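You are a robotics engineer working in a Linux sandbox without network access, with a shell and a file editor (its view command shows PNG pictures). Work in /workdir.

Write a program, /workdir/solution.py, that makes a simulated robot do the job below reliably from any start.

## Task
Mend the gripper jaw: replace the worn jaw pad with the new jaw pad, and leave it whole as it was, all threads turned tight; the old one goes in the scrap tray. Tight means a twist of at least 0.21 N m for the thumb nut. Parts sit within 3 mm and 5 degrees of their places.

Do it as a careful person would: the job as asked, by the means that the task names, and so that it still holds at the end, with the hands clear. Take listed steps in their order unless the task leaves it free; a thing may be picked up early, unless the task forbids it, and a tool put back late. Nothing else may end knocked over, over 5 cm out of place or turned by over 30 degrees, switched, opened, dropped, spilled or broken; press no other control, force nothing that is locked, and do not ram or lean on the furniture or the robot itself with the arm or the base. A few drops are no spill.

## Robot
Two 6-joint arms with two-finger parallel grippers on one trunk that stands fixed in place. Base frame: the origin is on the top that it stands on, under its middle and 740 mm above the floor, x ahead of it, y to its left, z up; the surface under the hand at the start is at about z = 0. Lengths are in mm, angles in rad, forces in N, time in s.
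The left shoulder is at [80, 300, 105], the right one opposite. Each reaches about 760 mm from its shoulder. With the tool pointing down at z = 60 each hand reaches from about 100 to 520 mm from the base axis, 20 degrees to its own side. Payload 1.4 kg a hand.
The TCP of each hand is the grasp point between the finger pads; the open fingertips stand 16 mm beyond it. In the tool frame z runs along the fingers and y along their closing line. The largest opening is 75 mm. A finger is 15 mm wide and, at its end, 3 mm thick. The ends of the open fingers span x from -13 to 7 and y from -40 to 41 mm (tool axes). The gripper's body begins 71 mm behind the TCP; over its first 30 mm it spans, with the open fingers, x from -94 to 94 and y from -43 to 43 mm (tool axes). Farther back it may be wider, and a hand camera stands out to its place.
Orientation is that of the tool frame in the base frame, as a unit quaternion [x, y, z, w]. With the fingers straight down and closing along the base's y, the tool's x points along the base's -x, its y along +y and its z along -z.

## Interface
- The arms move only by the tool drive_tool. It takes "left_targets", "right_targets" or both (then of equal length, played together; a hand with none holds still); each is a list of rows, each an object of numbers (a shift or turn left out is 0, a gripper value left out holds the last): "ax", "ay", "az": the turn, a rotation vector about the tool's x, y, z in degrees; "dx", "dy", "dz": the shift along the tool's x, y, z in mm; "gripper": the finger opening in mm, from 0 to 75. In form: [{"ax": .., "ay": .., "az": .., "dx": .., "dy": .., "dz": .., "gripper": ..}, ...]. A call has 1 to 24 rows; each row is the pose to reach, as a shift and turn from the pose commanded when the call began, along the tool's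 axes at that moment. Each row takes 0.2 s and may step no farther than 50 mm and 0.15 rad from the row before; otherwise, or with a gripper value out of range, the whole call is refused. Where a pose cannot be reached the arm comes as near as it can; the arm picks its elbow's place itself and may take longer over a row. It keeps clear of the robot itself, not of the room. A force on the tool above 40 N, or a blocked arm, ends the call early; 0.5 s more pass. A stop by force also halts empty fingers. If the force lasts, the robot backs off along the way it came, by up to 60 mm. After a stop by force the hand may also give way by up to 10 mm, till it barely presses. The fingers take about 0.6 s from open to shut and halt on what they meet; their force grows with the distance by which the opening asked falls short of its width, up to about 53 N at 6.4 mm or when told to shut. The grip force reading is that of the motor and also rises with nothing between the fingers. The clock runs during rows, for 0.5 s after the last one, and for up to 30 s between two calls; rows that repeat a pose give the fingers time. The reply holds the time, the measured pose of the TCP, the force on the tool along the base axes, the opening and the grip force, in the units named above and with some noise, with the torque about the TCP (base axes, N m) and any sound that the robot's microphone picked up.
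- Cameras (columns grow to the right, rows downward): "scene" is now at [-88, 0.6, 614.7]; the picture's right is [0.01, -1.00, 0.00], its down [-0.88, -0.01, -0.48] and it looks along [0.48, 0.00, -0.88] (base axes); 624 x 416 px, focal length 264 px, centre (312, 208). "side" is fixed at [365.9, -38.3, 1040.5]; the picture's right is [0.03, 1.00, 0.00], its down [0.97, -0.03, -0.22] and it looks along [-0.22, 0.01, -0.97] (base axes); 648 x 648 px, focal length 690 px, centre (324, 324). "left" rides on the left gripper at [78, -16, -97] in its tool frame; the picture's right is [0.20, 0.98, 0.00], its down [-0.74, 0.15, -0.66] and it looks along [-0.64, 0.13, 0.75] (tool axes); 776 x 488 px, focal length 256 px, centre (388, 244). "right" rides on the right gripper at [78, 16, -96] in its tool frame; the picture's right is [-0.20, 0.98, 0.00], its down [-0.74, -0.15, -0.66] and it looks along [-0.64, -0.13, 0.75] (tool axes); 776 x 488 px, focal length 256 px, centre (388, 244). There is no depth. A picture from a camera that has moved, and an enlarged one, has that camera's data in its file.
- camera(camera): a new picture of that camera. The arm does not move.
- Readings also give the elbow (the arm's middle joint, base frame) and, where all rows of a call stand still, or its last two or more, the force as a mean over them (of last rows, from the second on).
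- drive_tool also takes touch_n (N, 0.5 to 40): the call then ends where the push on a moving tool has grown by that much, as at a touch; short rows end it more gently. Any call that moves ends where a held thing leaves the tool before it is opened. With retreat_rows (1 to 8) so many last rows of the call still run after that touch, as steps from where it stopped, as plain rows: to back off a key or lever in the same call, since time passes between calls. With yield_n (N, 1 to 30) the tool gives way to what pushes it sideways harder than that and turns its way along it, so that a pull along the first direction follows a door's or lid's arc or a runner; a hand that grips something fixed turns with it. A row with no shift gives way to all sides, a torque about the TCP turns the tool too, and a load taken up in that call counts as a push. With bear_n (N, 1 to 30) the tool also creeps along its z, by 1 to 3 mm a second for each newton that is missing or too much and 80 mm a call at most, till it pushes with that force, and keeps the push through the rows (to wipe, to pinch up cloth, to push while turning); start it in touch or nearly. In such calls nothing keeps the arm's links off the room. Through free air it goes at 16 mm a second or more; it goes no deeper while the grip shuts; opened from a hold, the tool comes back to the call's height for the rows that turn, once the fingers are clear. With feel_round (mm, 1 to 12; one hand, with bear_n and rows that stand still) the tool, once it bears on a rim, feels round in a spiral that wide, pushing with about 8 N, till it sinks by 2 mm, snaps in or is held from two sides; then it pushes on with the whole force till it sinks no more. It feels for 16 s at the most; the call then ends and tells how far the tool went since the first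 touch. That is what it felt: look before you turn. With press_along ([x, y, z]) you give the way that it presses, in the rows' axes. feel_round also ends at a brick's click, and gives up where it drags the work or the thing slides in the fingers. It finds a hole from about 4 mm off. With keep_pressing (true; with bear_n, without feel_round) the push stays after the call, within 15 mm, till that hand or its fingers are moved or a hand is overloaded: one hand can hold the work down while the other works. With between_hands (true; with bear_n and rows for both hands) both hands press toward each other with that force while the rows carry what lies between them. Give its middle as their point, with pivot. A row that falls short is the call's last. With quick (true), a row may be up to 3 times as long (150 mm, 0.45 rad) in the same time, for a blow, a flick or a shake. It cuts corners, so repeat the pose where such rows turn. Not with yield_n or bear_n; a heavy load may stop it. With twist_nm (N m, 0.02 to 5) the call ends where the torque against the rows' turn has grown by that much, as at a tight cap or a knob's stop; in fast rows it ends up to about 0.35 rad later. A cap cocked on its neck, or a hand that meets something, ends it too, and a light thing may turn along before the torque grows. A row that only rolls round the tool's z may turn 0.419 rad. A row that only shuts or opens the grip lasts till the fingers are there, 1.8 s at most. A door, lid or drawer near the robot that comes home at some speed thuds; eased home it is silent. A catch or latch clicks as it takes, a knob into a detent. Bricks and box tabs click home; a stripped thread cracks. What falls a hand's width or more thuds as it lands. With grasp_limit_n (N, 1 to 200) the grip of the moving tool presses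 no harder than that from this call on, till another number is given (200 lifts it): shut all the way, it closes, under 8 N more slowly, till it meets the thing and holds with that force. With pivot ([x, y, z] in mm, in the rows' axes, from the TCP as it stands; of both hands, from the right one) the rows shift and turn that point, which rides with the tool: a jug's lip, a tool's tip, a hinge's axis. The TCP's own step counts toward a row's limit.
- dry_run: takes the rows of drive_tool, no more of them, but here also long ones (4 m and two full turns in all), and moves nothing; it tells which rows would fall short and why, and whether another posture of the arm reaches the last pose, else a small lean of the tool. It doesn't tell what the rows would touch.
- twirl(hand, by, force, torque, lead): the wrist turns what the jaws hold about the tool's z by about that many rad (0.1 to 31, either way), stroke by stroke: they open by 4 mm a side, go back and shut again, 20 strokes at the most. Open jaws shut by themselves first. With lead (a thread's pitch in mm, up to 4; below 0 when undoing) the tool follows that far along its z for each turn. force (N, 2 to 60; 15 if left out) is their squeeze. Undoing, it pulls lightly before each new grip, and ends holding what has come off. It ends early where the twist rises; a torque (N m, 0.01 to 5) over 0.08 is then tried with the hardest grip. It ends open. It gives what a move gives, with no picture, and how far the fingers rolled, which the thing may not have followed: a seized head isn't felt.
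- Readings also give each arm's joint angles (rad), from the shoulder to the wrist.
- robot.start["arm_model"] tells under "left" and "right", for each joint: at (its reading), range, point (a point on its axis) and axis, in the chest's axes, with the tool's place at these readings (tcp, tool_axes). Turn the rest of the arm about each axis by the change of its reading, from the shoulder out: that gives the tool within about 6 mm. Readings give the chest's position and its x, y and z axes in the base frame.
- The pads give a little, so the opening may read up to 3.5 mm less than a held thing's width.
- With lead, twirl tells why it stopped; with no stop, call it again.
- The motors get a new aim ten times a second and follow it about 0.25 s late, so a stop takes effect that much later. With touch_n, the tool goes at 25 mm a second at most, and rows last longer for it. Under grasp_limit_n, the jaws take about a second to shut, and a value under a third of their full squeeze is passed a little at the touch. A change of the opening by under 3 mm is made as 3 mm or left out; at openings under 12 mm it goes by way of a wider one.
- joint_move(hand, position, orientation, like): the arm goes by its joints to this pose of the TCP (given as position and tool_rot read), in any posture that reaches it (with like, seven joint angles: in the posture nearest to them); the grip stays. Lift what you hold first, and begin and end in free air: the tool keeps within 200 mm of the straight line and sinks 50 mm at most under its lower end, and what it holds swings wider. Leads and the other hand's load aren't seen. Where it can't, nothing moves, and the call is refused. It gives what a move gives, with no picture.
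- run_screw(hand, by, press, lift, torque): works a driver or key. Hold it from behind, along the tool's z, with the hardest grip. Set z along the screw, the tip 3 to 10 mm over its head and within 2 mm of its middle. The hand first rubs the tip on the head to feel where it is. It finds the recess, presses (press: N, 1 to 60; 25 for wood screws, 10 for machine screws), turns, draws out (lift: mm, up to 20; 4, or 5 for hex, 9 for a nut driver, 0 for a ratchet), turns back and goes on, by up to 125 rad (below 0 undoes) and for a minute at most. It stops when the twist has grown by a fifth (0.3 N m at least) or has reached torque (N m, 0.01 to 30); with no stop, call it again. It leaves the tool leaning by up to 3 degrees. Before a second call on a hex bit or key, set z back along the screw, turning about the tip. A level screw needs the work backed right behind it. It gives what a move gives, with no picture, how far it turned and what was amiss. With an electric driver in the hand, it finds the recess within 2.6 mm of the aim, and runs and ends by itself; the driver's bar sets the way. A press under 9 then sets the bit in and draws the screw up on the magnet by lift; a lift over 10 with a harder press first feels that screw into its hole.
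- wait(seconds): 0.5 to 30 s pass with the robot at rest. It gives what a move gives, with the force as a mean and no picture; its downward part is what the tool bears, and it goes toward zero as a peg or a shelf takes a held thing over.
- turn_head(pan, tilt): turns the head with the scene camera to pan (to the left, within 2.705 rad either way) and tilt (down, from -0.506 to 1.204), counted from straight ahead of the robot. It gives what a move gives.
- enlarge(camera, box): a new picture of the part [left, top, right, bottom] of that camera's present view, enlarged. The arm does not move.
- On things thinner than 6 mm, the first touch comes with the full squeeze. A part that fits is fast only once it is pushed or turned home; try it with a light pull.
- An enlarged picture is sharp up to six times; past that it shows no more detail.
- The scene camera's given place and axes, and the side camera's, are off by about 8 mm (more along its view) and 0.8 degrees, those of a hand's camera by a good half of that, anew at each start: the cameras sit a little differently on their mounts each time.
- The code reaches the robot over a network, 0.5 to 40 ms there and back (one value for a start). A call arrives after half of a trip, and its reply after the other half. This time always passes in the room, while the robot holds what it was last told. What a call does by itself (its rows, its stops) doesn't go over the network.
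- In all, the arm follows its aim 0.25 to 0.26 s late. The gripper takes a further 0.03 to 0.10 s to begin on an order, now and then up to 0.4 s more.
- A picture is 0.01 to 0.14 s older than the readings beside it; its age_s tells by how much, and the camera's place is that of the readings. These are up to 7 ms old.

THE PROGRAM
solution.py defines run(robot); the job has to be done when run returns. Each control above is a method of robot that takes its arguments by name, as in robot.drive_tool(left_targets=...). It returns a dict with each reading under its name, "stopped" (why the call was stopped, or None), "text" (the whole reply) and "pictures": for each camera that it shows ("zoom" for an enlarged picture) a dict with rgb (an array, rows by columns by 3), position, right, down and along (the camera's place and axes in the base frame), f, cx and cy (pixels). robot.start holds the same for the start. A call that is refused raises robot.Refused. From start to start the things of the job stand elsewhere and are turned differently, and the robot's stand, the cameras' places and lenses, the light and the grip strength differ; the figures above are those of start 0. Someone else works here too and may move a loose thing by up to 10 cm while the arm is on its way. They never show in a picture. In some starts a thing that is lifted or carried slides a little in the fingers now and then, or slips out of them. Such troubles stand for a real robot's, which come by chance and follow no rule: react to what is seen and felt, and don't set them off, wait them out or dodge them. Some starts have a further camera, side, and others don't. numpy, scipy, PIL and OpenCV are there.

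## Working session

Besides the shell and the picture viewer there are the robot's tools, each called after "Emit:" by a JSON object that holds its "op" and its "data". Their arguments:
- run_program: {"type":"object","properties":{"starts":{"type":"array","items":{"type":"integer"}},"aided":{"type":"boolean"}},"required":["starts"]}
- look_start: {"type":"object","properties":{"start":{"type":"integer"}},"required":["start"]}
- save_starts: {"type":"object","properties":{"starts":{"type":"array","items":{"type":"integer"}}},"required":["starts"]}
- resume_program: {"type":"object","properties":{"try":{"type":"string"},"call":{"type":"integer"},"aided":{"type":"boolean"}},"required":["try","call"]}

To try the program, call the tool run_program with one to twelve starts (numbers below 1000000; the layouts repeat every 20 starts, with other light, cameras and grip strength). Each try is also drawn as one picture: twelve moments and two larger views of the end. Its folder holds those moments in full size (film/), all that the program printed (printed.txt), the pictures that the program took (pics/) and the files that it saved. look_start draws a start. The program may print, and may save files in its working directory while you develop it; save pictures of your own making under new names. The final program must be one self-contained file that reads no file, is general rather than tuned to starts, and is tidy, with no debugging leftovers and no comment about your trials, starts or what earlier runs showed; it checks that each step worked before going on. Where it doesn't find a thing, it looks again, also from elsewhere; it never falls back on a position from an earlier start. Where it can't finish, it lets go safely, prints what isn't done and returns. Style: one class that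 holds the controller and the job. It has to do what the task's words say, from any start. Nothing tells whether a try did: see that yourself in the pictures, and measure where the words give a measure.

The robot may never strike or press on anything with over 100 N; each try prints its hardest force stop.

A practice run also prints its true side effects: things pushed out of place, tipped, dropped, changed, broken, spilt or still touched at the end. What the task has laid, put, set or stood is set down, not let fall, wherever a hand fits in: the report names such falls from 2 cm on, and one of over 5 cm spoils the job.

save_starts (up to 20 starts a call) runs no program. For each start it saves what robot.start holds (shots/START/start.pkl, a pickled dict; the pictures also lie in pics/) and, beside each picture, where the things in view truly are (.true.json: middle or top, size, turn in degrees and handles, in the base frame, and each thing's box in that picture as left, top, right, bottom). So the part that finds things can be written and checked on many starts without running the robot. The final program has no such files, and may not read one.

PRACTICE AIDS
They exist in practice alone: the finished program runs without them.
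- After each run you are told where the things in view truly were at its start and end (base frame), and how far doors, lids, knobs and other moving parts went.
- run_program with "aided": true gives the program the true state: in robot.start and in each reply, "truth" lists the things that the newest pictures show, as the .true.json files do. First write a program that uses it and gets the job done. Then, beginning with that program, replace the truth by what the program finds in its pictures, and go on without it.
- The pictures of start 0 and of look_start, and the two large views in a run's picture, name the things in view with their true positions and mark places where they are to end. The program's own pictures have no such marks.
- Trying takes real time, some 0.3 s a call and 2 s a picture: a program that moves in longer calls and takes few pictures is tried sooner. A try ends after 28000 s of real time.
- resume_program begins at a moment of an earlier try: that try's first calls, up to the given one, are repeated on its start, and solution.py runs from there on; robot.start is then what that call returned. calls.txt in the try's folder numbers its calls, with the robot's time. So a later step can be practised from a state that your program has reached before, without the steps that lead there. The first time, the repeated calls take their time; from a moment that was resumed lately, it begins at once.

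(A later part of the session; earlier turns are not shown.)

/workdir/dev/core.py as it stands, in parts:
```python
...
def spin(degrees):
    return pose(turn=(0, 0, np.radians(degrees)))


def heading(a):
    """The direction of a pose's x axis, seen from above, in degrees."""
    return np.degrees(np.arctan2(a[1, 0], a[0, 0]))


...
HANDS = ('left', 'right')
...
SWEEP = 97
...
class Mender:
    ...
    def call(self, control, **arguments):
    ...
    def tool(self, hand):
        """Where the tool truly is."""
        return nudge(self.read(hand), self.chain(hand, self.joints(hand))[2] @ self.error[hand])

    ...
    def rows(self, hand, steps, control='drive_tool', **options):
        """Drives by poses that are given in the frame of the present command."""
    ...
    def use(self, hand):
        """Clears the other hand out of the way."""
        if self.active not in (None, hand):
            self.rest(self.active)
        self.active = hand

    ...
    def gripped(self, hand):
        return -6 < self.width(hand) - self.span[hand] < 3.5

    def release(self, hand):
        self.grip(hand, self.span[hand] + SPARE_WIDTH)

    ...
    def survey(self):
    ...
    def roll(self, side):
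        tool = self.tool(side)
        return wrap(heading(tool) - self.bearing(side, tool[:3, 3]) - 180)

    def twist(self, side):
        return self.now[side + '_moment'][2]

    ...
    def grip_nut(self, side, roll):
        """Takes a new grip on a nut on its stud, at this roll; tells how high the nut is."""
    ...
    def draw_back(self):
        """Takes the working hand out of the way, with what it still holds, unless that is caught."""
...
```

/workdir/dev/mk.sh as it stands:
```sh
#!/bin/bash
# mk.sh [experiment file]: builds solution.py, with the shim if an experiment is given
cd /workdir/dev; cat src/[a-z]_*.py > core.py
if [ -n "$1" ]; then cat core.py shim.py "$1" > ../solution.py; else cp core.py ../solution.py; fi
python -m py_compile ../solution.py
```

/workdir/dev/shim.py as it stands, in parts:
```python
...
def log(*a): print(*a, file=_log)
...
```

```bash
cd /workdir/dev; cat x23.py; cat shim.py; cat x14.py; cat tw.py; ls ../runs | tail -20; cat ../runs/048_start435/log.txt | tail -230
```

```text
class X(Dev):
    keep = 0
    def probe(s, side, limit):
        name = side + ' nut'; s.use(side); high = 0
        for _ in range(3):
            s.grip_nut(side, SWEEP); out = []
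            while s.gripped(side) and s.roll(side) > -SWEEP and high < 2 and len(out) < 60:
                r = s.rows(side, [spin(5 if high == 0 and s.twist(side) < 0.3 else 2.5)] * 5); tw = s.twist(side) - s.drag[side]
                extra = [l for l in r['text'].split('\n') if 'sound' in l or 'crack' in l or 'click' in l]
                s.call('camera', camera=side)
                t = s.tr['things'] if isinstance(s.tr, dict) else s.tr
                n = min((x for x in t if x['name'] == 'thumb nut'), key=lambda x: np.linalg.norm(np.array(x['centre']) - s.tool(side)[:3, 3]))
                out.append(f"{heading(s.tool(side)):.1f}/{n['yaw']}/{n['centre'][2]}/{tw:.2f}{extra or ''}"); high += tw > limit
            log('>>>> PROBE', side, ' '.join(out), n); s.release(side)
            if high >= 2 or len(out) >= 60 and s.roll(side) > -SWEEP: break
def run(robot):
    import glob
    K = int(os.getcwd().split('start')[-1]); L = [l for l in open(f'/workdir/runs/046_start{K}/log.txt') if 'turn right nut snug' in l][0]
    s = X(robot, f'/workdir/runs/046_start{K}/state_{int(L.split()[-1])}.pkl')
    s.probe('right', 0.8); s.probe('left', 0.8); s.draw_back()


# ======== development shim ========
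import pickle, time, sys, traceback, os
np.set_printoptions(precision=2, suppress=True, linewidth=190)
_fit = fit; _likely = likely_poses; _sil = silhouette
_log = open('log.txt', 'w', buffering=1)
def log(*a): print(*a, file=_log)
TRUE = {'frame': 'clamp frame', 'worn pad': 'worn jaw pad', 'new pad': 'new jaw pad', 'left nut': 'thumb nut', 'right nut': 'thumb nut', 'tray': 'scrap tray'}
DEV = None; QUIET = False
def pack(p):
    return {k: (cv2.imencode('.jpg', v, [1, 96])[1] if k == 'rgb' else {h: (DEV.width(h), x[1]) for h, x in v.items()} if k == 'hands' else v) for k, v in p.items() if k != 'blurred'}
def centre(name, at): return carry(at, (0, 0, 13 if 'pad' in name else THINGS[name].points[:, 2].max() / 2))
def fit(pictures, bodies, moving, frame, sigma):
    m, sh, db = _fit(pictures, bodies, moving, frame, sigma)
    if QUIET: return m, sh, db
    e = gap(frame, m @ frame); at = m @ bodies[moving[0]][1]
    extra = ''
    if moving[0] in TRUE and DEV:
        c = centre(moving[0], at)
        extra = f' centre {c} tilt {tilt(at):.0f} {np.degrees(at[:2,2])} yaw {heading(at):.1f} {DEV.truth(moving[0], c)}'
    log(f'      [{DEV.n}:{DEV.k}] {sys._getframe(2).f_code.co_name} fit {moving[0]} share {sh:.2f} moved {e[:3]} {np.degrees(e[3:])}{extra}')
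    if DEV.keep and (DEV.keep > 1 or moving[0] != 'fixture'):
        pickle.dump(([pack(p) for p in pictures], {k: (v[1], DEV.width(k) if k in HANDS else None) for k, v in bodies.items()}, moving, frame, sigma, m, sh, DEV.tr),
                    open(f'fit_{DEV.n:04d}_{DEV.k}_{moving[0].replace(" ", "_")}.pkl', 'wb'))
    DEV.k += 1
    return m, sh, db
def likely_poses(silhouettes, relief, kind, near):
    t = time.process_time(); r = _likely(silhouettes, relief, kind, near)
    log(f'      likely {time.process_time()-t:.1f}s near {near}', ' | '.join(f'{sc:.2f} {carry(at, kind.core).round()} t{tilt(at):.0f}' for sc, at, _ in r))
    return r
class Dev(Mender):
    keep = 1; drops = {}; chance = 0
    def __init__(s, robot, state=None):
        global DEV
        DEV = s; s.n = 0; s.k = 0; s.tr = None; s.views = []; s.rng = np.random.default_rng(int(abs(robot.start['left_position'][0]) * 1000 + abs(robot.start['right_position'][2]) * 10)); s.dropped = {}
        if state:
            s.__dict__.update(pickle.load(open(state, 'rb'))); s.robot = robot
            if 'left_position' in robot.start: s.now = robot.start
        else: super().__init__(robot)
    def truth(s, name, c=None):
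        t = s.tr; t = t['things'] if isinstance(t, dict) else t
        l = [(x['centre'], x['yaw'], x['tilt']) for x in t or [] if x['name'] == TRUE[name]]
        if c is not None and l: l = min(l, key=lambda x: np.linalg.norm(np.array(x[0]) - c))
        return f'TRUE {l}' if l else ''
    def call(s, control, **kw):
        s.n += 1; s.k = 0
        r = super().call(control, **kw)
        if r.get('truth'): s.tr = r['truth']
        if control not in ('camera', 'enlarge'):
            h = 'left' if 'left_targets' in kw else 'right' if 'right_targets' in kw else kw.get('hand', s.active or 'left')
            rows = kw.get(h + '_targets', []); opt = {k: v for k, v in kw.items() if not k.endswith('_targets')}
            if rows and 'gripper' in rows[-1]: opt['g'] = rows[-1]['gripper']
            ex = ' | '.join(l[:150] for l in r['text'].split('\n') if l and not l.startswith(('left_', 'right_', 'chest', 'head', 't:', 'left joints', 'right joints')))
            if 'left_position' in r:
                t = s.tool(h); fr = sys._getframe(1); names = []
                while fr and len(names) < 4:
                    if fr.f_code.co_name not in ('rows', 'follow', 'call', '<genexpr>', '<lambda>'): names.append(fr.f_code.co_name)
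                    fr = fr.f_back
                log(f'{s.n} t{r["t"]:.0f} {"<".join(names[:3])} {h[0]} x{len(rows)} {opt or ""} at {t[:3,3]} yaw {heading(t):.0f} sl {slant(t):.0f} F {r[h+"_force"]} M {r[h+"_moment"]} w {r[h+"_gripper_width"]} {ex}')
            else: log(s.n, control, ex)
        return r
    def mark(s, tag):
        d = {k: v for k, v in s.__dict__.items() if k not in ('robot', 'views')}; d['now'] = dict(s.now, pictures=None)
        pickle.dump(d, open(f'state_{s.n}.pkl', 'wb')); log(f'#### {tag} at call {s.n}')
    def move(s, name, state):
        s.mark(f'move {name} {state}'); return super().move(name, state)
    def turn(s, name, state):
        s.mark(f'turn {name} {state}'); super().turn(name, state); log('>>>> drag', s.drag)
    def approach(s, hand, name, grasp, margin):
        t = s.lying[name] @ grasp
        log(f'>>>> grasp {name} {hand} margin {margin} span {s.span[hand]} at {grasp[:3,3]} slant {slant(grasp):.0f} tool slant {slant(t):.0f} z {t[:3,2]} ease {s.comfort(hand, t):.2f}')
        return super().approach(hand, name, grasp, margin)
    def recover(s, name):
        log('!!!! mishap', name, sys.exc_info()[1]); s.mark('mishap')
        super().recover(name)
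    def examine(s, name, guess):
        s.views = []; lying = dict(s.lying); r = super().examine(name, guess); at = s.lying[name]; c = centre(name, at)
        log(f'>>>> examine [{s.n}] {name} {r} guess {guess[:2,3].round()} centre {c} tilt {tilt(at):.0f} yaw {heading(at):.0f} {s.truth(name, c)}')
        pickle.dump((name, guess, lying, s.views, r, at, s.tr), open(f'exam_{s.n:04d}.pkl', 'wb')); return r
    def look(s, camera, name, margin=0):
        r = super().look(camera, name, margin)
        if margin: s.views.append([pack(p) for p in r])
        return r
    def weigh(s, name, views, at, sigma):
        global QUIET
        QUIET = True; r = super().weigh(name, views, at, sigma); QUIET = False
        log(f'      weigh {sigma[:3]} {r[0]:.2f} {centre(name, r[1])} t{tilt(r[1]):.0f}'); return r
    def anchor(s):
        a = s.lying['fixture'][:2, 3].copy(); super().anchor(); log('>>>> anchor', a, s.lying['fixture'][:2, 3], s.truth('frame'), s.error['left'][8:10])
    def review(s, names):
        r = super().review(names); log('>>>> review', names, 'unseen', r); return r
    rolled = 0; abut = 0; short = False; limit = 1e9
    def steps_left(s):
        if s.now['t'] > s.limit: raise TimeoutError('time limit')
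        return [x for x in super().steps_left() if not (s.short and x[1] in ('run down', 'snug', 'tight'))]
    def turn_up(s, hand):
        log('>>>> turn_up', s.held[hand][0], f'grasp slant {slant(s.held[hand][1]):.0f}'); super().turn_up(hand)
    def bring(s, hand, goal):
        name, offset = s.held[hand]
        if name == 'frame' and s.abut:
            s.abut -= 1; fx = s.lying['fixture']
            at = fx @ pose((-75, s.rng.uniform(-20, 20), 0)); s.set_down(hand, super().bring(hand, at))
            raise RuntimeError('TEST ABUT')
        if s.dropped.get(name, 0) < s.drops.get(name, 0) and s.rng.random() < s.chance:
            s.dropped[name] = s.dropped.get(name, 0) + 1
            path = s.route(hand, s.over(hand, s.facing(hand, name, goal, inverse(offset))[0] @ inverse(offset)))[:20]
            k = s.rng.integers(len(path)); rows = []
            if 'pad' in name and s.rolled:
                s.rolled -= 1; s.follow(hand, path[:k // 2 + 1]); t = s.tool(hand)
                opts = [raised(t, 15) @ pose(turn=(np.radians(d), 0, 0)) for d in (100, -100, 85, -85)]
                g = max(opts, key=lambda g: (s.ease(hand, g) > 0, -np.linalg.norm(carry(g, (0, 0, -150))[:2] - s.base(hand))))
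                s.line(hand, g); s.grip(hand, 75); s.line(hand, raised(t, 15)); raise RuntimeError('TEST ROLLED DROP')
            for i, st in enumerate(s.steps(hand, path[:k + 2])):
                rows.append(dict(zip(('dx', 'dy', 'dz', 'ax', 'ay', 'az'), np.r_[st[:3, 3], np.degrees(rotvec(st))].tolist()), **({'gripper': 75} if i >= k - 1 else {})))
            try: s.call('drive_tool', **{hand + '_targets': rows})
            except RuntimeError: s.grip(hand, 75)
            raise RuntimeError(f'TEST DROP at row {k} of {len(path)}')
        return super().bring(hand, goal)
def run(robot):
    s=Dev(robot)
    try: s.work()
    except Exception: log(traceback.format_exc()); raise
    log('END', s.tr)
import glob,re,sys
for f in sorted(sum((glob.glob(p+'_*/log.txt') for p in sys.argv[1:]),[])):
    S={};cur=None
    for l in open(f):
        m=re.match(r'#### turn (\w+) nut (\w+)',l)
        if m: cur=m.group(1)[0]+m.group(2); S[cur]=[]
        elif l.startswith('>>>> drag'): drag=eval(l[10:].replace('np.float64',''))
        elif re.match(r'\d+ t\d+ tighten<',l):
            S[cur].append(float(re.search(r' M \[[^,]*, [^,]*, ([^\]]*)\]',l).group(1)))
    g=lambda k,n:' '.join('%2d'%round(100*(x-drag['right' if k[0]=='r' else 'left'])) for x in S[k][-n:])
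    print(f[9:12],'snug n%2d'%len(S['rsnug']),g('rsnug',6).rjust(18),'| left n%2d'%len(S['ltight']),g('ltight',6).rjust(18),'| right n%2d'%len(S['rtight']),g('rtight',10))
045_start429
046_start430
046_start431
046_start432
046_start433
046_start434
046_start435
046_start436
046_start437
046_start438
046_start439
046_start440
046_start441
047_start400
047_start402
047_start407
047_start419
047_start429
047_start438
048_start435
875 t1214 probe<run<<module> r x5  at [243.52 -17.03  63.63] yaw -68 sl 1 F [-1.1, -1.2, 0.8] M [0.14, -0.21, 0.41] w 26.3 
877 t1216 probe<run<<module> r x5  at [243.67 -17.07  63.64] yaw -70 sl 1 F [-0.4, -0.5, 0.1] M [-0.02, -0.16, 0.48] w 26.3 
879 t1218 probe<run<<module> r x5  at [243.65 -16.6   63.74] yaw -72 sl 1 F [-0.9, -0.2, 0.3] M [-0.05, -0.05, 0.48] w 26.3 
881 t1219 probe<run<<module> r x5  at [243.89 -15.89  64.03] yaw -75 sl 1 F [-1.5, -1.9, -0.1] M [-0.05, 0.01, 0.44] w 26.3 
883 t1221 probe<run<<module> r x5  at [244.07 -14.81  63.81] yaw -80 sl 1 F [-0.4, 0.4, 0.0] M [-0.12, 0.12, 0.09] w 25.7 
885 t1222 probe<run<<module> r x5  at [244.74 -13.5   64.25] yaw -85 sl 2 F [-1.1, -0.5, -0.3] M [-0.02, 0.06, 0.14] w 25.0 
887 t1224 probe<run<<module> r x5  at [245.15 -12.67  64.16] yaw -89 sl 2 F [-0.4, 0.1, 0.1] M [-0.02, 0.05, 0.29] w 24.7 
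889 t1225 probe<run<<module> r x5  at [246.62  -3.37  65.12] yaw -95 sl 4 F [-1.2, 1.8, -1.4] M [0.0, -0.08, 0.07] w 0.0 stopped in row 4 (right hand): the held thing left the tool; the commanded pose is now the measured one
>>>> PROBE right -29.7/-111.0/55.0/0.13 -34.8/-111.0/55.0/0.16 -38.1/-111.0/55.0/0.34 -39.9/-111.0/55.0/0.46 -41.8/-111.0/55.0/0.53 -44.8/-111.0/55.0/0.53 -47.6/-111.0/55.0/0.42 -50.1/-111.0/55.0/0.41 -53.0/-111.0/55.0/0.33 -56.0/-111.0/55.0/0.27 -59.3/-111.0/55.0/0.08 -63.9/-111.0/55.0/0.22 -68.0/-111.0/55.0/0.35 -70.0/-111.0/55.0/0.42 -72.3/-111.0/55.0/0.42 -75.2/-111.0/55.0/0.38 -79.6/-111.0/55.0/0.03 -85.1/-111.0/55.0/0.08 -88.9/-111.0/55.0/0.23 -95.2/-111.0/55.0/0.01 {'name': 'thumb nut', 'centre': [250.0, -20.0, 55.0], 'size': [28.0, 28.0, 24.0], 'yaw': -111.0, 'tilt': 0, 'foot_top_z': [43.0, 67.0]}
891 t1226 grip<release<probe r x1 {'grasp_limit_n': 200, 'g': 44} at [247.02  -2.3   64.24] yaw -95 sl 4 F [-2.5, -2.9, -1.8] M [0.1, -0.03, -0.02] w 44.5 
892 t1227 grip<release<grip_nut r x1 {'grasp_limit_n': 200, 'g': 44} at [246.85  -2.01  64.34] yaw -95 sl 4 F [0.4, 1.1, -1.3] M [0.02, -0.02, 0.01] w 44.5 
893 t1228 rise<cruise<grip_nut r x2  at [246.16  -2.8   94.87] yaw -95 sl 4 F [-0.7, -1.3, -1.6] M [0.08, 0.02, 0.02] w 44.5 
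894 t1229 rise<cruise<grip_nut r x1  at [246.    -2.72  98.47] yaw -95 sl 4 F [-0.8, -0.6, -1.5] M [0.06, 0.0, -0.01] w 44.5 
895 t1231 cruise<grip_nut<probe r x10  at [245.77 -21.7  100.73] yaw -27 sl 0 F [2.0, 5.1, 2.6] M [-0.06, 0.09, 0.01] w 44.5 
      [897:0] look fit fixture share 0.78 moved [ 1.46  0.21 -0.16] [-0.09 -0.04 -0.04]
      [897:1] match_along fit right nut share 0.78 moved [-0.53  0.43 -0.11] [-0.22 -0.06 -0.  ] centre [244.62 -21.1   54.11] tilt 0 [-0.06  0.22] yaw -0.2 TRUE ([250.0, -20.0, 55.0], -111.0, 0)
898 t1233 line<settle<grip_nut r x2  at [245.   -21.09  65.45] yaw -27 sl 0 F [0.7, 2.5, 2.1] M [-0.11, 0.03, -0.01] w 44.5 
899 t1234 line<settle<grip_nut r x1  at [244.66 -21.93  62.61] yaw -27 sl 0 F [0.0, -0.6, -0.7] M [-0.04, 0.02, -0.02] w 44.5 
      [901:0] look fit fixture share 0.72 moved [-0.03 -0.7  -0.14] [-0.14  0.03 -0.15]
      [901:1] match_along fit right nut share 0.76 moved [-0.78  0.4   0.11] [ 0.03 -0.01  0.  ] centre [244.37 -21.11  54.22] tilt 0 [-0.01 -0.03] yaw -0.2 TRUE ([250.0, -20.0, 55.0], -111.0, 0)
902 t1235 grip<grip_nut<probe r x1 {'grasp_limit_n': 200, 'g': 0} at [244.57 -21.57  62.21] yaw -27 sl 0 F [-0.8, 0.5, 0.6] M [0.03, -0.05, -0.05] w 26.8 
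903 t1237 probe<run<<module> r x5  at [244.95 -21.83  62.14] yaw -30 sl 0 F [-1.4, -2.1, 0.8] M [0.11, -0.02, 0.19] w 26.8 
905 t1238 probe<run<<module> r x5  at [244.4  -21.47  62.3 ] yaw -35 sl 0 F [-0.3, 0.3, 0.2] M [-0.1, 0.1, 0.18] w 26.5 
907 t1240 probe<run<<module> r x5  at [244.16 -21.19  62.26] yaw -38 sl 0 F [-0.2, -0.8, 0.3] M [-0.14, 0.09, 0.42] w 26.5 
909 t1241 probe<run<<module> r x5  at [244.05 -20.98  62.04] yaw -40 sl 0 F [-0.7, -3.0, -0.1] M [0.14, -0.17, 0.67] w 26.5 
911 t1243 probe<run<<module> r x5  at [243.94 -20.85  62.06] yaw -42 sl 0 F [-0.8, -1.8, -0.2] M [-0.09, 0.08, 0.66] w 26.8 
913 t1245 probe<run<<module> r x5  at [243.72 -20.39  62.1 ] yaw -45 sl 0 F [-0.9, -1.3, 0.4] M [-0.08, -0.03, 0.57] w 26.8 
915 t1246 probe<run<<module> r x5  at [243.3  -20.04  62.3 ] yaw -48 sl 0 F [-0.9, 0.7, 1.0] M [-0.25, 0.1, 0.46] w 27.0 
917 t1248 probe<run<<module> r x5  at [242.98 -19.6   62.29] yaw -50 sl 0 F [-0.9, -0.7, -0.4] M [-0.08, -0.07, 0.46] w 27.0 
919 t1249 probe<run<<module> r x5  at [242.96 -19.34  62.23] yaw -53 sl 0 F [-0.7, -1.4, -0.3] M [-0.04, -0.06, 0.43] w 27.0 
< truncated lines 206-304 >
... t1398 line<settle<grip_nut l x1  at [244.61 160.29  60.01] yaw -120 sl 1 F [1.3, -1.4, 0.1] M [0.06, 0.05, -0.02] w 43.9 
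1094 t1398 line<settle<grip_nut l x1  at [244.72 159.99  60.41] yaw -120 sl 1 F [-2.2, 1.0, -1.1] M [-0.02, -0.01, -0.03] w 43.9 
1095 t1399 line<settle<grip_nut l x1  at [246.42 159.01  61.68] yaw -120 sl 1 F [-0.9, 0.6, 0.0] M [0.02, 0.01, -0.01] w 43.9 
1096 t1401 grip<grip_nut<probe l x1 {'grasp_limit_n': 200, 'g': 0} at [246.33 159.01  61.67] yaw -120 sl 1 F [-0.2, -0.2, 1.5] M [-0.08, -0.01, 0.07] w 26.5 
1097 t1402 probe<run<<module> l x5  at [246.13 158.59  61.51] yaw -121 sl 1 F [-0.4, 0.3, 0.5] M [0.04, 0.09, 0.48] w 26.5 
1099 t1404 probe<run<<module> l x5  at [246.32 158.77  61.53] yaw -123 sl 0 F [-1.1, 0.2, -0.3] M [0.15, 0.14, 0.59] w 26.8 
1101 t1405 probe<run<<module> l x5  at [246.6  159.14  61.52] yaw -126 sl 1 F [-1.6, 1.1, -0.2] M [-0.17, -0.13, 0.64] w 26.8 
1103 t1407 probe<run<<module> l x5  at [247.06 159.52  61.59] yaw -129 sl 1 F [-1.3, 0.9, -1.4] M [-0.08, -0.08, 0.49] w 27.0 
1105 t1408 probe<run<<module> l x5  at [247.53 159.9   61.59] yaw -132 sl 1 F [-1.8, 1.0, 0.4] M [0.03, 0.04, 0.43] w 27.0 
1107 t1410 probe<run<<module> l x5  at [248.   160.08  61.57] yaw -134 sl 1 F [-1.3, 1.6, 0.3] M [-0.04, 0.03, 0.38] w 27.0 
1109 t1412 probe<run<<module> l x5  at [247.96 159.68  61.56] yaw -138 sl 1 F [0.7, -0.9, 0.4] M [0.05, 0.15, 0.17] w 27.0 
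1111 t1413 probe<run<<module> l x5  at [248.87 159.56  61.22] yaw -143 sl 1 F [-0.8, 1.3, 0.2] M [0.02, 0.08, 0.18] w 26.5 
1113 t1415 probe<run<<module> l x5  at [248.53 159.26  61.21] yaw -147 sl 1 F [-0.6, 1.5, 0.5] M [-0.08, -0.01, 0.33] w 26.3 
1115 t1416 probe<run<<module> l x5  at [248.71 158.95  61.32] yaw -149 sl 1 F [0.8, 1.0, -0.2] M [0.16, 0.12, 0.41] w 26.3 
1117 t1418 probe<run<<module> l x5  at [249.19 159.06  61.4 ] yaw -151 sl 1 F [0.5, 1.0, 0.8] M [-0.09, -0.12, 0.54] w 26.5 
1119 t1420 probe<run<<module> l x5  at [249.16 159.16  61.47] yaw -153 sl 1 F [0.7, 1.2, -0.4] M [-0.12, -0.02, 0.66] w 26.5 
1121 t1421 probe<run<<module> l x5  at [249.91 159.17  61.44] yaw -156 sl 1 F [0.6, 1.5, 0.9] M [-0.09, -0.04, 0.54] w 26.5 
1123 t1423 probe<run<<module> l x5  at [250.55 159.49  61.38] yaw -159 sl 1 F [-0.2, 2.2, 0.3] M [-0.17, 0.02, 0.48] w 26.8 
1125 t1425 probe<run<<module> l x5  at [251.58 159.22  61.42] yaw -163 sl 2 F [0.2, 1.6, 0.4] M [-0.09, 0.02, 0.15] w 26.3 
1127 t1426 probe<run<<module> l x5  at [252.7  158.85  61.25] yaw -168 sl 2 F [0.7, 2.4, 0.7] M [-0.22, 0.0, 0.22] w 25.7 
1129 t1428 probe<run<<module> l x5  at [253.83 158.38  61.31] yaw -172 sl 2 F [1.4, 1.6, -1.0] M [-0.19, 0.06, 0.34] w 25.5 
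1131 t1429 probe<run<<module> l x5  at [254.29 158.21  61.36] yaw -175 sl 2 F [1.0, 2.5, 0.0] M [-0.04, -0.02, 0.36] w 25.5 
1133 t1431 probe<run<<module> l x5  at [270.05 157.38  59.58] yaw -178 sl 6 F [-0.2, -0.5, -0.3] M [-0.01, -0.09, 0.02] w 0.0 stopped in row 3 (left hand): the held thing left the tool; the commanded pose is now the measured one
>>>> PROBE left -121.4/-131.0/54.0/0.42 -123.3/-131.0/54.0/0.53 -125.7/-131.0/54.0/0.58 -128.9/-131.0/54.0/0.43 -131.7/-131.0/54.0/0.37 -134.3/-131.0/54.0/0.32 -137.9/-131.0/54.0/0.11 -143.0/-131.0/54.0/0.12 -147.3/-131.0/54.0/0.27 -149.0/-131.0/54.0/0.35 -150.9/-131.0/54.0/0.48 -152.7/-131.0/54.0/0.60 -155.7/-131.0/54.0/0.48 -159.0/-131.0/54.0/0.42 -163.0/-131.0/54.0/0.09 -168.2/-131.0/54.0/0.16 -172.4/-131.0/54.0/0.28 -174.6/-131.0/54.0/0.30 -178.4/-131.0/54.0/-0.04 {'name': 'thumb nut', 'centre': [250.0, 160.0, 54.0], 'size': [28.0, 28.0, 24.0], 'yaw': -131.0, 'tilt': 0, 'foot_top_z': [42.0, 66.0]}
1135 t1432 grip<release<probe l x1 {'grasp_limit_n': 200, 'g': 44} at [266.86 158.65  59.95] yaw -179 sl 5 F [0.5, 0.9, -0.5] M [0.05, -0.05, 0.03] w 44.5 
1136 t1433 grip<release<grip_nut l x1 {'grasp_limit_n': 200, 'g': 44} at [266.86 158.65  59.95] yaw -179 sl 5 F [1.0, 0.0, 0.3] M [0.01, -0.06, -0.02] w 44.5 
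1137 t1434 rise<cruise<grip_nut l x2  at [265.78 159.77  96.35] yaw -179 sl 5 F [-1.3, 1.1, -2.0] M [-0.03, -0.07, 0.01] w 44.5 
1138 t1436 cruise<grip_nut<probe l x9  at [247.08 155.81  99.4 ] yaw -121 sl 1 F [0.3, -0.4, 1.1] M [-0.02, -0.09, -0.08] w 44.5 
      [1140:0] look fit fixture share 0.86 moved [ 0.71 -1.1  -0.15] [ 0.22 -0.04 -0.18]
      [1140:1] match_along fit left nut share 0.74 moved [ 0.13  1.03 -0.18] [-0.29 -0.11  0.  ] centre [246.03 159.49  53.03] tilt 0 [-0.11  0.29] yaw -0.2 TRUE ([250.0, 160.0, 54.0], -128.0, 0)
1141 t1437 line<settle<grip_nut l x2  at [243.32 159.23  63.19] yaw -120 sl 1 F [0.4, 0.5, 1.9] M [0.04, 0.02, -0.04] w 44.5 
1142 t1438 line<settle<grip_nut l x1  at [244.99 159.04  60.19] yaw -120 sl 1 F [-0.9, 0.9, 0.2] M [0.05, 0.03, 0.03] w 44.5 
1143 t1439 line<settle<grip_nut l x1  at [245.   159.04  60.3 ] yaw -120 sl 1 F [-0.9, -0.5, -0.7] M [0.01, 0.01, 0.02] w 44.5 
      [1145:0] look fit fixture share 0.88 moved [-0.28  0.08  0.12] [-0.2   0.05  0.07]
      [1145:1] match_along fit left nut share 0.69 moved [0.06 0.65 0.4 ] [-0.17  0.08 -0.  ] centre [245.94 159.12  53.43] tilt 0 [0.08 0.17] yaw -0.2 TRUE ([250.0, 160.0, 54.0], -128.0, 0)
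1146 t1440 line<settle<grip_nut l x1  at [245.49 158.92  60.53] yaw -120 sl 1 F [-1.8, 1.3, 0.2] M [0.01, -0.03, -0.02] w 44.5 
1147 t1441 grip<grip_nut<probe l x1 {'grasp_limit_n': 200, 'g': 0} at [245.3  158.62  61.21] yaw -120 sl 0 F [-1.9, 1.3, -0.6] M [-0.1, -0.21, 0.1] w 26.8 
1148 t1443 probe<run<<module> l x5  at [245.31 158.38  61.18] yaw -122 sl 1 F [-3.0, 0.9, 0.4] M [-0.02, -0.09, 0.42] w 26.8 
1150 t1444 probe<run<<module> l x5  at [245.39 158.36  61.18] yaw -124 sl 1 F [-1.8, 0.3, 0.6] M [-0.13, -0.18, 0.5] w 27.0 
1152 t1446 probe<run<<module> l x5  at [245.67 158.73  61.18] yaw -127 sl 1 F [-1.5, 1.8, 0.2] M [-0.07, 0.02, 0.46] w 27.0 
1154 t1447 probe<run<<module> l x5  at [245.74 158.91  61.18] yaw -130 sl 1 F [-0.2, 1.4, 0.8] M [-0.04, 0.07, 0.35] w 27.0 
1156 t1449 probe<run<<module> l x5  at [245.91 158.89  61.17] yaw -132 sl 1 F [-0.1, 0.7, 0.3] M [0.02, 0.15, 0.32] w 27.0 
1158 t1451 probe<run<<module> l x5  at [246.28 159.37  60.97] yaw -135 sl 1 F [0.2, 1.0, -0.1] M [0.11, 0.25, 0.23] w 26.8 
1160 t1452 probe<run<<module> l x5  at [245.89 158.87  61.02] yaw -141 sl 1 F [0.5, 0.4, -0.6] M [-0.01, 0.1, 0.12] w 26.5 
1162 t1454 probe<run<<module> l x5  at [246.26 158.85  61.02] yaw -145 sl 1 F [0.6, 0.0, 0.4] M [-0.09, 0.06, 0.41] w 26.5 
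1164 t1455 probe<run<<module> l x5  at [246.23 158.85  61.  ] yaw -146 sl 1 F [-0.9, 0.7, 0.3] M [-0.11, -0.04, 0.53] w 26.5 
1166 t1457 probe<run<<module> l x5  at [246.2  158.76  60.98] yaw -148 sl 1 F [-0.5, 0.8, -0.6] M [-0.13, 0.02, 0.66] w 26.5 
1168 t1459 probe<run<<module> l x5  at [246.37 158.75  60.99] yaw -151 sl 1 F [-0.4, 0.0, -0.5] M [-0.02, 0.04, 0.6] w 26.8 
1170 t1460 probe<run<<module> l x5  at [246.43 158.75  60.96] yaw -153 sl 1 F [-0.4, 1.3, 0.8] M [0.1, 0.06, 0.59] w 26.8 
1172 t1462 probe<run<<module> l x5  at [246.27 158.57  60.93] yaw -157 sl 1 F [-0.4, 1.0, -0.2] M [-0.01, 0.06, 0.51] w 27.0 
1174 t1463 probe<run<<module> l x5  at [246.03 158.37  60.82] yaw -160 sl 1 F [-0.1, 0.0, 0.7] M [-0.23, -0.04, 0.41] w 27.0 
1176 t1465 probe<run<<module> l x5  at [246.18 158.58  60.79] yaw -163 sl 1 F [-1.6, 1.0, -0.2] M [0.02, -0.03, 0.3] w 27.0 
1178 t1467 probe<run<<module> l x5  at [245.84 158.3   60.76] yaw -165 sl 1 F [-0.4, 1.7, 0.0] M [-0.11, -0.03, 0.3] w 26.8 
1180 t1468 probe<run<<module> l x5  at [245.28 158.32  60.85] yaw -169 sl 1 F [-0.2, -0.7, 0.1] M [0.13, 0.07, 0.14] w 26.5 
1182 t1470 probe<run<<module> l x5  at [245.4  158.36  60.89] yaw -173 sl 1 F [0.9, -1.0, 0.4] M [0.03, 0.12, 0.28] w 26.5 
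1184 t1471 probe<run<<module> l x5  at [246.25 158.08  60.85] yaw -176 sl 1 F [-1.0, 1.2, -1.0] M [0.14, -0.01, 0.48] w 26.5 
1186 t1473 probe<run<<module> l x5  at [246.53 158.    60.94] yaw -178 sl 1 F [-0.2, 0.9, 0.3] M [-0.16, 0.02, 0.64] w 26.5 
1188 t1475 probe<run<<module> l x5  at [246.07 157.94  60.89] yaw 180 sl 0 F [-0.4, 1.2, -0.6] M [-0.14, 0.02, 0.62] w 26.8 
1190 t1476 probe<run<<module> l x5  at [245.93 157.97  60.87] yaw 177 sl 1 F [-1.5, 0.5, 0.1] M [-0.16, 0.0, 0.58] w 26.8 
1192 t1478 probe<run<<module> l x5  at [245.77 157.91  60.83] yaw 173 sl 1 F [-0.6, 0.6, 0.1] M [-0.1, 0.02, 0.51] w 27.0 
1194 t1479 probe<run<<module> l x5  at [245.13 158.04  60.69] yaw 170 sl 1 F [-1.6, 1.2, 0.8] M [-0.09, -0.03, 0.45] w 27.0 
1196 t1481 probe<run<<module> l x5  at [244.87 158.08  60.67] yaw 167 sl 1 F [-1.0, 1.0, -0.3] M [-0.04, 0.0, 0.36] w 27.0 
1198 t1483 probe<run<<module> l x5  at [245.23 158.02  60.62] yaw 165 sl 1 F [-0.9, 0.2, -0.8] M [-0.12, -0.01, 0.3] w 26.8 
1200 t1484 probe<run<<module> l x5  at [244.87 158.26  60.69] yaw 162 sl 1 F [-1.4, 0.2, 0.2] M [-0.04, -0.01, 0.23] w 26.8 
1202 t1486 probe<run<<module> l x5  at [245.3  158.05  60.71] yaw 157 sl 1 F [-0.4, 1.2, 0.2] M [0.06, -0.03, 0.29] w 26.5 
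1204 t1487 probe<run<<module> l x5  at [245.54 157.82  60.64] yaw 154 sl 1 F [-0.5, 1.4, 0.6] M [-0.18, -0.02, 0.51] w 26.5 
1206 t1489 probe<run<<module> l x5  at [245.61 157.65  60.62] yaw 152 sl 1 F [-0.6, 0.7, -1.2] M [0.1, -0.13, 0.62] w 26.5 
1208 t1491 probe<run<<module> l x5  at [245.48 157.7   60.58] yaw 149 sl 1 F [-0.9, 0.5, 0.1] M [0.04, -0.06, 0.66] w 26.8 
1210 t1492 probe<run<<module> l x5  at [245.63 157.56  60.54] yaw 147 sl 1 F [1.7, 0.9, 0.6] M [-0.04, 0.01, 0.58] w 26.8 
1212 t1494 probe<run<<module> l x5  at [245.49 157.62  60.6 ] yaw 144 sl 1 F [-0.7, 0.1, 0.5] M [0.13, -0.07, 0.48] w 27.0 
1214 t1495 probe<run<<module> l x5  at [245.54 157.69  60.53] yaw 140 sl 1 F [0.8, -1.0, 0.1] M [-0.02, 0.01, 0.45] w 27.0 
1216 t1497 probe<run<<module> l x5  at [245.81 157.44  60.71] yaw 138 sl 1 F [0.7, -0.9, -1.1] M [0.18, -0.11, 0.34] w 27.0 
1218 t1499 probe<run<<module> l x5  at [245.77 157.5   60.67] yaw 135 sl 1 F [0.3, -1.1, -0.8] M [0.16, -0.1, 0.24] w 26.8 
1220 t1500 probe<run<<module> l x5  at [245.2  157.94  60.68] yaw 129 sl 1 F [0.5, -0.3, -0.9] M [0.13, 0.02, 0.1] w 26.5 
1222 t1502 probe<run<<module> l x5  at [245.56 157.62  60.65] yaw 125 sl 1 F [0.6, 0.1, 0.8] M [-0.1, 0.02, 0.4] w 26.5 
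1224 t1503 probe<run<<module> l x5  at [245.54 157.56  60.7 ] yaw 124 sl 1 F [1.7, -1.0, -0.9] M [0.08, -0.01, 0.55] w 26.5 
1226 t1505 probe<run<<module> l x5  at [245.43 157.49  60.69] yaw 122 sl 1 F [0.5, -0.2, 0.7] M [0.07, -0.06, 0.64] w 26.5 
1228 t1507 probe<run<<module> l x5  at [245.51 157.45  60.64] yaw 120 sl 1 F [2.2, 0.1, 0.1] M [0.0, 0.02, 0.66] w 26.8 
1230 t1508 probe<run<<module> l x5  at [245.38 157.63  60.49] yaw 116 sl 1 F [-0.3, -0.7, 1.3] M [-0.02, 0.07, 0.59] w 26.8 
1232 t1510 probe<run<<module> l x5  at [245.25 157.91  60.35] yaw 113 sl 1 F [1.0, -0.8, 0.8] M [0.0, 0.0, 0.53] w 27.0 
1234 t1511 probe<run<<module> l x5  at [245.13 158.27  60.61] yaw 111 sl 1 F [0.6, 0.8, -0.3] M [-0.03, 0.0, 0.48] w 27.0 
1236 t1513 probe<run<<module> l x5  at [245.3  158.14  60.69] yaw 107 sl 1 F [1.0, -1.8, 0.9] M [-0.02, -0.06, 0.38] w 27.0 
1238 t1515 probe<run<<module> l x5  at [245.39 158.03  60.62] yaw 104 sl 1 F [1.1, -0.7, -0.3] M [-0.01, 0.06, 0.25] w 26.8 
1240 t1516 probe<run<<module> l x5  at [245.36 158.45  60.53] yaw 99 sl 1 F [0.9, -1.0, 0.8] M [-0.02, -0.1, 0.15] w 26.5 
1242 t1518 probe<run<<module> l x5  at [245.15 158.05  60.59] yaw 96 sl 1 F [1.0, -0.9, 0.0] M [-0.03, 0.17, 0.41] w 26.5 
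1244 t1519 probe<run<<module> l x5  at [245.05 157.98  60.58] yaw 94 sl 1 F [-0.5, -1.1, 1.9] M [-0.04, 0.01, 0.53] w 26.5 
1246 t1521 probe<run<<module> l x5  at [244.94 158.12  60.65] yaw 92 sl 1 F [-0.1, -0.2, -0.3] M [-0.07, -0.1, 0.66] w 26.5 
1248 t1523 probe<run<<module> l x5  at [244.93 158.67  60.52] yaw 89 sl 1 F [0.8, 0.3, -0.3] M [-0.04, 0.06, 0.68] w 26.8 
1250 t1524 probe<run<<module> l x5  at [245.03 158.35  60.57] yaw 86 sl 1 F [1.2, -0.2, 0.9] M [-0.04, 0.04, 0.54] w 26.8 
1252 t1526 probe<run<<module> l x5  at [245.23 158.82  60.63] yaw 83 sl 1 F [1.4, -0.6, 0.0] M [-0.05, -0.06, 0.48] w 27.0 
1254 t1527 probe<run<<module> l x5  at [245.33 159.36  60.2 ] yaw 80 sl 1 F [1.2, 0.3, 0.5] M [-0.03, 0.12, 0.46] w 27.0 
1256 t1529 probe<run<<module> l x5  at [245.34 159.45  60.26] yaw 77 sl 1 F [-0.2, -0.2, 0.1] M [0.0, 0.01, 0.32] w 27.0 
1258 t1531 probe<run<<module> l x5  at [245.54 159.22  60.12] yaw 74 sl 1 F [0.4, -0.1, -0.4] M [-0.04, -0.08, 0.24] w 26.8 
1260 t1532 probe<run<<module> l x5  at [245.66 158.53  60.26] yaw 69 sl 1 F [-0.1, -2.3, 1.8] M [-0.05, -0.02, 0.17] w 26.5 
1262 t1534 probe<run<<module> l x5  at [245.28 158.18  60.24] yaw 65 sl 1 F [0.4, -2.2, 1.1] M [0.05, -0.01, 0.43] w 26.5 
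1264 t1535 probe<run<<module> l x5  at [245.18 158.21  60.12] yaw 64 sl 1 F [0.4, -1.0, 0.6] M [0.04, 0.11, 0.51] w 26.5 
1266 t1537 probe<run<<module> l x5  at [245.2  158.44  60.2 ] yaw 62 sl 1 F [0.6, -2.6, 1.3] M [0.17, 0.17, 0.66] w 26.5 
>>>> PROBE left -122.2/-128.0/54.0/0.36 -124.2/-128.0/54.0/0.44 -126.8/-128.0/54.0/0.40 -129.9/-128.0/54.0/0.29 -132.4/-128.0/54.0/0.26 -135.0/-128.0/54.0/0.17 -141.4/-128.0/54.0/0.06 -144.9/-128.0/54.0/0.35 -146.5/-128.0/54.0/0.47 -148.0/-128.0/54.0/0.60 -150.7/-128.0/54.0/0.54 -153.4/-128.0/54.0/0.53 -156.5/-128.0/54.0/0.45 -159.6/-128.0/54.0/0.35 -162.5/-128.0/54.0/0.24 -165.2/-128.0/54.0/0.24 -168.7/-128.0/54.0/0.08 -173.1/-128.0/54.0/0.22 -176.1/-128.0/54.0/0.42 -177.8/-128.0/54.0/0.58 179.5/-128.0/54.0/0.56 176.7/-128.0/54.0/0.52 173.3/-128.0/54.0/0.45 170.5/-128.0/54.0/0.39 167.5/-128.0/54.0/0.30 164.9/-128.0/54.0/0.24 161.6/-128.0/54.0/0.17 157.1/-128.0/54.0/0.23 153.8/-128.0/54.0/0.45 152.0/-128.0/54.0/0.56 149.3/-128.0/54.0/0.60 146.7/-128.0/54.0/0.52 143.6/-128.0/54.0/0.42 140.3/-128.0/54.0/0.39 137.6/-128.0/54.0/0.28 134.6/-128.0/54.0/0.18 128.6/-128.0/54.0/0.04 125.4/-128.0/54.0/0.34 123.5/-128.0/54.0/0.49 122.3/-128.0/54.0/0.58 119.8/-128.0/54.0/0.60 116.5/-128.0/54.0/0.53 113.3/-128.0/54.0/0.47 110.6/-128.0/54.0/0.42 107.5/-128.0/54.0/0.32 104.3/-128.0/54.0/0.19 98.8/-128.0/54.0/0.09 95.5/-128.0/54.0/0.35 93.6/-128.0/54.0/0.47 92.0/-128.0/54.0/0.60 89.4/-128.0/54.0/0.62 86.3/-128.0/54.0/0.48 83.3/-128.0/54.0/0.42 80.3/-128.0/54.0/0.40 77.1/-128.0/54.0/0.26 74.4/-128.0/54.0/0.18 68.7/-128.0/54.0/0.11 65.2/-128.0/54.0/0.37 63.7/-128.0/54.0/0.45 62.0/-128.0/54.0/0.60 {'name': 'thumb nut', 'centre': [250.0, 160.0, 54.0], 'size': [28.0, 28.0, 24.0], 'yaw': -128.0, 'tilt': 0, 'foot_top_z': [42.0, 66.0]}
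1268 t1538 grip<release<probe l x1 {'grasp_limit_n': 200, 'g': 44} at [245.82 158.52  59.77] yaw 58 sl 1 F [0.4, -0.2, 0.3] M [0.01, -0.03, 0.03] w 43.4 
1269 t1539 grip<release<draw_back l x1 {'grasp_limit_n': 200, 'g': 44} at [245.82 158.52  59.77] yaw 58 sl 1 F [-0.1, 0.3, 0.2] M [-0.02, -0.04, 0.07] w 43.4 
1270 t1541 rise<draw_back<run l x2 {'touch_n': 15} at [245.59 161.19  95.69] yaw 58 sl 1 F [-3.1, 1.7, -2.6] M [-0.03, -0.04, 0.03] w 43.4 
1271 t1546 cruise<rest<draw_back l x23  at [199.73 463.77 116.03] yaw -131 sl 0 F [-0.1, -0.2, 0.3] M [-0.01, -0.01, -0.02] w 43.4 
```

```bash
cd /workdir/dev; grep '>>>> PROBE' ../runs/048_start435/log.txt | cut -c1-1500 | head -5; python tw.py ../runs/046
```

```text
>>>> PROBE right -29.9/48.0/55.0/0.16 -34.4/43.0/55.0/0.14 -39.6/38.0/55.0/0.16 -44.5/33.0/55.0/0.14 -49.6/28.0/55.0/0.14 -54.3/24.0/55.0/0.19 -59.4/19.0/55.0/0.16 -64.1/14.0/55.0/0.16 -69.2/9.0/55.0/0.16 -74.1/4.0/55.0/0.19 -79.2/-1.0/55.0/0.20 -84.0/-6.0/55.0/0.23 -89.2/-11.0/55.0/0.21 -94.0/-16.0/55.0/0.18 -98.7/-21.0/55.0/0.19 -103.9/-26.0/55.0/0.21 -108.6/-30.0/55.0/0.27 -111.2/-33.0/55.0/0.18 -116.1/-38.0/55.0/0.27 -118.4/-40.0/55.0/0.23 -123.6/-45.0/55.0/0.23 -128.4/-50.0/55.0/0.23 -133.4/-55.0/55.0/0.28 -136.0/-58.0/55.0/0.26 -138.5/-60.0/55.0/0.30 -140.9/-63.0/55.0/0.27 -143.2/-65.0/55.0/0.25 -145.8/-67.0/55.0/0.24 -148.2/-70.0/55.0/0.30 -150.6/-72.0/55.0/0.27 -153.1/-75.0/55.0/0.31 -155.9/-77.0/55.0/0.27 -158.1/-79.0/55.0/0.27 -160.8/-82.0/55.0/0.29 -163.0/-84.0/55.0/0.25 -165.6/-87.0/55.0/0.29 -168.1/-89.0/55.0/0.27 -170.7/-92.0/55.0/0.33 -172.8/-94.0/55.0/0.28 -175.4/-96.0/55.0/0.31 -178.1/-99.0/55.0/0.34 179.8/-101.0/55.0/0.38 177.2/-103.0/55.0/0.37 174.9/-105.0/55.0/0.32 171.8/-108.0/55.0/0.34 169.8/-110.0/55.0/0.34 168.0/-111.0/55.0/0.58 165.5/-111.0/55.0/0.53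 162.2/-111.0/55.0/0.32 159.3/-111.0/55.0/0.36 156.6/-111.0/55.0/0.31 154.0/-111.0/55.0/0.22 147.7/-111.0/55.0/0.01 143.7/-111.0/55.0/0.33 141.6/-111.0/55.0/0.41 140.0/-111.0/55.0/0.50 137.8/-111.0/55.0/0.64 {'name': 'thumb nut', 'centre': [250.0, -20.0, 55.0], 'size': [28.0, 28.0, 24.0], 'yaw': -111.0, 'tilt': 0, 'foot_top_z': [43.0, 67.0]}
>>>> PROBE right -29.7/-111.0/55.0/0.13 -34.8/-111.0/55.0/0.16 -38.1/-111.0/55.0/0.34 -39.9/-111.0/55.0/0.46 -41.8/-111.0/55.0/0.53 -44.8/-111.0/55.0/0.53 -47.6/-111.0/55.0/0.42 -50.1/-111.0/55.0/0.41 -53.0/-111.0/55.0/0.33 -56.0/-111.0/55.0/0.27 -59.3/-111.0/55.0/0.08 -63.9/-111.0/55.0/0.22 -68.0/-111.0/55.0/0.35 -70.0/-111.0/55.0/0.42 -72.3/-111.0/55.0/0.42 -75.2/-111.0/55.0/0.38 -79.6/-111.0/55.0/0.03 -85.1/-111.0/55.0/0.08 -88.9/-111.0/55.0/0.23 -95.2/-111.0/55.0/0.01 {'name': 'thumb nut', 'centre': [250.0, -20.0, 55.0], 'size': [28.0, 28.0, 24.0], 'yaw': -111.0, 'tilt': 0, 'foot_top_z': [43.0, 67.0]}
>>>> PROBE right -30.0/-111.0/55.0/0.13 -34.9/-111.0/55.0/0.12 -38.5/-111.0/55.0/0.36 -40.1/-111.0/55.0/0.61 -41.9/-111.0/55.0/0.60 -45.1/-111.0/55.0/0.51 -47.8/-111.0/55.0/0.40 -50.3/-111.0/55.0/0.40 -53.2/-111.0/55.0/0.37 -56.9/-111.0/55.0/0.24 -59.3/-111.0/55.0/0.17 -64.7/-111.0/55.0/0.14 -68.0/-111.0/55.0/0.49 -69.6/-111.0/55.0/0.60 -71.4/-111.0/55.0/0.67 -74.3/-111.0/55.0/0.57 -77.4/-111.0/55.0/0.46 -80.6/-111.0/55.0/0.44 -83.5/-111.0/55.0/0.34 -86.6/-111.0/55.0/0.26 -89.7/-111.0/55.0/0.15 -94.9/-111.0/55.0/0.12 -98.0/-111.0/55.0/0.41 -99.7/-111.0/55.0/0.57 -101.2/-111.0/55.0/0.61 -104.3/-111.0/55.0/0.58 -106.9/-111.0/55.0/0.53 -110.2/-111.0/55.0/0.47 -114.8/-111.0/55.0/0.12 -119.6/-111.0/55.0/0.16 -123.4/-111.0/55.0/0.32 -126.0/-111.0/55.0/0.36 -130.7/-111.0/55.0/-0.05 {'name': 'thumb nut', 'centre': [250.0, -20.0, 55.0], 'size':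 [28.0, 28.0, 24.0], 'yaw': -111.0, 'tilt': 0, 'foot_top_z': [43.0, 67.0]}
>>>> PROBE left -123.3/-27.0/54.0/0.13 -128.9/-27.0/54.0/0.00 -132.2/-27.0/54.0/0.28 -134.0/-27.0/54.0/0.40 -135.5/-27.0/54.0/0.56 -137.3/-27.0/54.0/0.61 -140.5/-27.0/54.0/0.60 -143.2/-27.0/54.0/0.46 -146.8/-29.0/54.0/0.33 -149.5/-31.0/54.0/0.32 -151.3/-31.0/54.0/0.38 -154.6/-31.0/54.0/0.30 -157.3/-31.0/54.0/0.22 -163.4/-31.0/54.0/0.07 -167.1/-31.0/54.0/0.33 -168.5/-31.0/54.0/0.46 -172.3/-34.0/54.0/0.11 -177.9/-39.0/54.0/0.08 177.3/-44.0/54.0/0.13 172.9/-48.0/54.0/0.24 169.4/-52.0/54.0/0.13 164.4/-57.0/54.0/0.05 159.3/-62.0/54.0/0.04 154.5/-67.0/54.0/0.08 149.8/-72.0/54.0/0.13 144.6/-77.0/54.0/0.12 140.5/-81.0/54.0/0.26 137.5/-84.0/54.0/0.14 132.4/-89.0/54.0/0.13 127.4/-94.0/54.0/0.12 123.0/-98.0/54.0/0.24 120.5/-101.0/54.0/0.15 115.2/-106.0/54.0/0.19 110.3/-111.0/54.0/0.13 105.6/-116.0/54.0/0.15 101.0/-120.0/54.0/0.25 98.4/-123.0/54.0/0.21 93.4/-128.0/54.0/0.24 90.5/-131.0/54.0/0.21 85.7/-135.0/54.0/0.30 85.0/-135.0/54.0/0.58 81.8/-135.0/54.0/0.49 79.1/-135.0/54.0/0.48 75.6/-137.0/54.0/0.18 70.5/-138.0/54.0/0.28 67.2/-138.0/54.0/0.21 61.4/-138.0/54.0/0.04 57.1/-138.0/54.0/0.18 53.3/-138.0/54.0/0.44 51.7/-139.0/54.0/0.51 48.5/-139.0/54.0/0.47 45.6/-139.0/54.0/0.36 {'name': 'thumb nut', 'centre': [250.0, 160.0, 54.0], 'size': [28.0, 28.0, 24.0], 'yaw': -139.0, 'tilt': 0, 'foot_top_z': [42.0, 66.0]}
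>>>> PROBE left -121.4/-131.0/54.0/0.42 -123.3/-131.0/54.0/0.53 -125.7/-131.0/54.0/0.58 -128.9/-131.0/54.0/0.43 -131.7/-131.0/54.0/0.37 -134.3/-131.0/54.0/0.32 -137.9/-131.0/54.0/0.11 -143.0/-131.0/54.0/0.12 -147.3/-131.0/54.0/0.27 -149.0/-131.0/54.0/0.35 -150.9/-131.0/54.0/0.48 -152.7/-131.0/54.0/0.60 -155.7/-131.0/54.0/0.48 -159.0/-131.0/54.0/0.42 -163.0/-131.0/54.0/0.09 -168.2/-131.0/54.0/0.16 -172.4/-131.0/54.0/0.28 -174.6/-131.0/54.0/0.30 -178.4/-131.0/54.0/-0.04 {'name': 'thumb nut', 'centre': [250.0, 160.0, 54.0], 'size': [28.0, 28.0, 24.0], 'yaw': -131.0, 'tilt': 0, 'foot_top_z': [42.0, 66.0]}
46_ snug n49  29 30 26 30 29 36 | left n 1                 49 | right n 1 38
46_ snug n51  29 29 28 26 28 64 | left n 1                 50 | right n 1 41
46_ snug n47  26 25 32 28 31 68 | left n 7  22 24  3  9 26 42 | right n 1 52
46_ snug n41  31 31 27 30 25 35 | left n 4        20  9 12 42 | right n 7 18  4 19 32 34 31 51
46_ snug n42  30 31 32 31 33 53 | left n 7  18 19  7 22 32 46 | right n 1 35
46_ snug n49  27 26 28 29 29 35 | left n 5     20  4 25 34 48 | right n11  6 16 24 26 30 28 30 32 34 41
46_ snug n55  29 30 29 30 31 42 | left n 8  19 18  4 12 32 44 | right n 1 38
46_ snug n56  20 12  2 20 26 40 | left n 7  15  6 12 24 34 51 | right n 1 44
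46_ snug n49  26 26 24 32 30 55 | left n 1                 46 | right n 1 40
46_ snug n54  30 29 32 26 26 66 | left n24   9 12 13 17 16 43 | right n 1 36
46_ snug n39  26 27 24 24 29 46 | left n 1                 41 | right n 1 37
46_ snug n63  10 -5  9 14 27 37 | left n 1                 40 | right n 8 17 -6 20 28 29 28 31 50
```

```bash
cd /workdir/dev; cat > x24.py <<'EOF'
class X(Dev):
    keep = 0
    def nut(s, side):
        s.call('camera', camera=side)
        t = s.tr['things'] if isinstance(s.tr, dict) else s.tr
        return min((x for x in t if x['name'] == 'thumb nut'), key=lambda x: np.linalg.norm(np.array(x['centre']) - s.tool(side)[:3, 3]))
    def probe(s, side, roll, plan):
        s.grip_nut(side, roll); n = s.nut(side); out = [f"[{heading(s.tool(side)):.1f}/{n['yaw']:.0f}/{n['centre'][2]:.0f}/{s.twist(side):.2f}]"]
        for by, count in plan:
            for _ in range(count):
                if not s.gripped(side) or abs(s.roll(side) - by) > SWEEP + 6: break
                r = s.rows(side, [spin(by)] * 5); tw = s.twist(side)
                extra = [l for l in r['text'].split('\n') if 'sound' in l or 'crack' in l or 'click' in l]
                n = s.nut(side)
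                out.append(f"{heading(s.tool(side)):.1f}/{n['yaw']:.0f}/{n['centre'][2]:.0f}/{tw:.2f}{extra or ''}")
            out.append('||')
        s.release(side); n = s.nut(side)
        log('>>>> PROBE', side, ' '.join(out), 'released', n['yaw'])
def run(robot):
    s = X(robot); s.survey(); K = int(os.getcwd().split('start')[-1]); side = HANDS[K % 2]
    s.use(side)
    if K % 4 < 2: s.probe(side, -60, [(2.5, 10), (-2.5, 20), (-6, 25)])
    else: s.probe(side, -90, [(-2.5, 20), (-6, 25)])
    s.probe(side, -95, [(-10, 19)])
    s.probe(side, 95, [(10, 19)])
    s.probe(side, 95, [(5, 38)])
    s.probe(side, 95, [(5, 10)])
    s.draw_back()
EOF
./mk.sh x24.py
```

```text
(no output)
```

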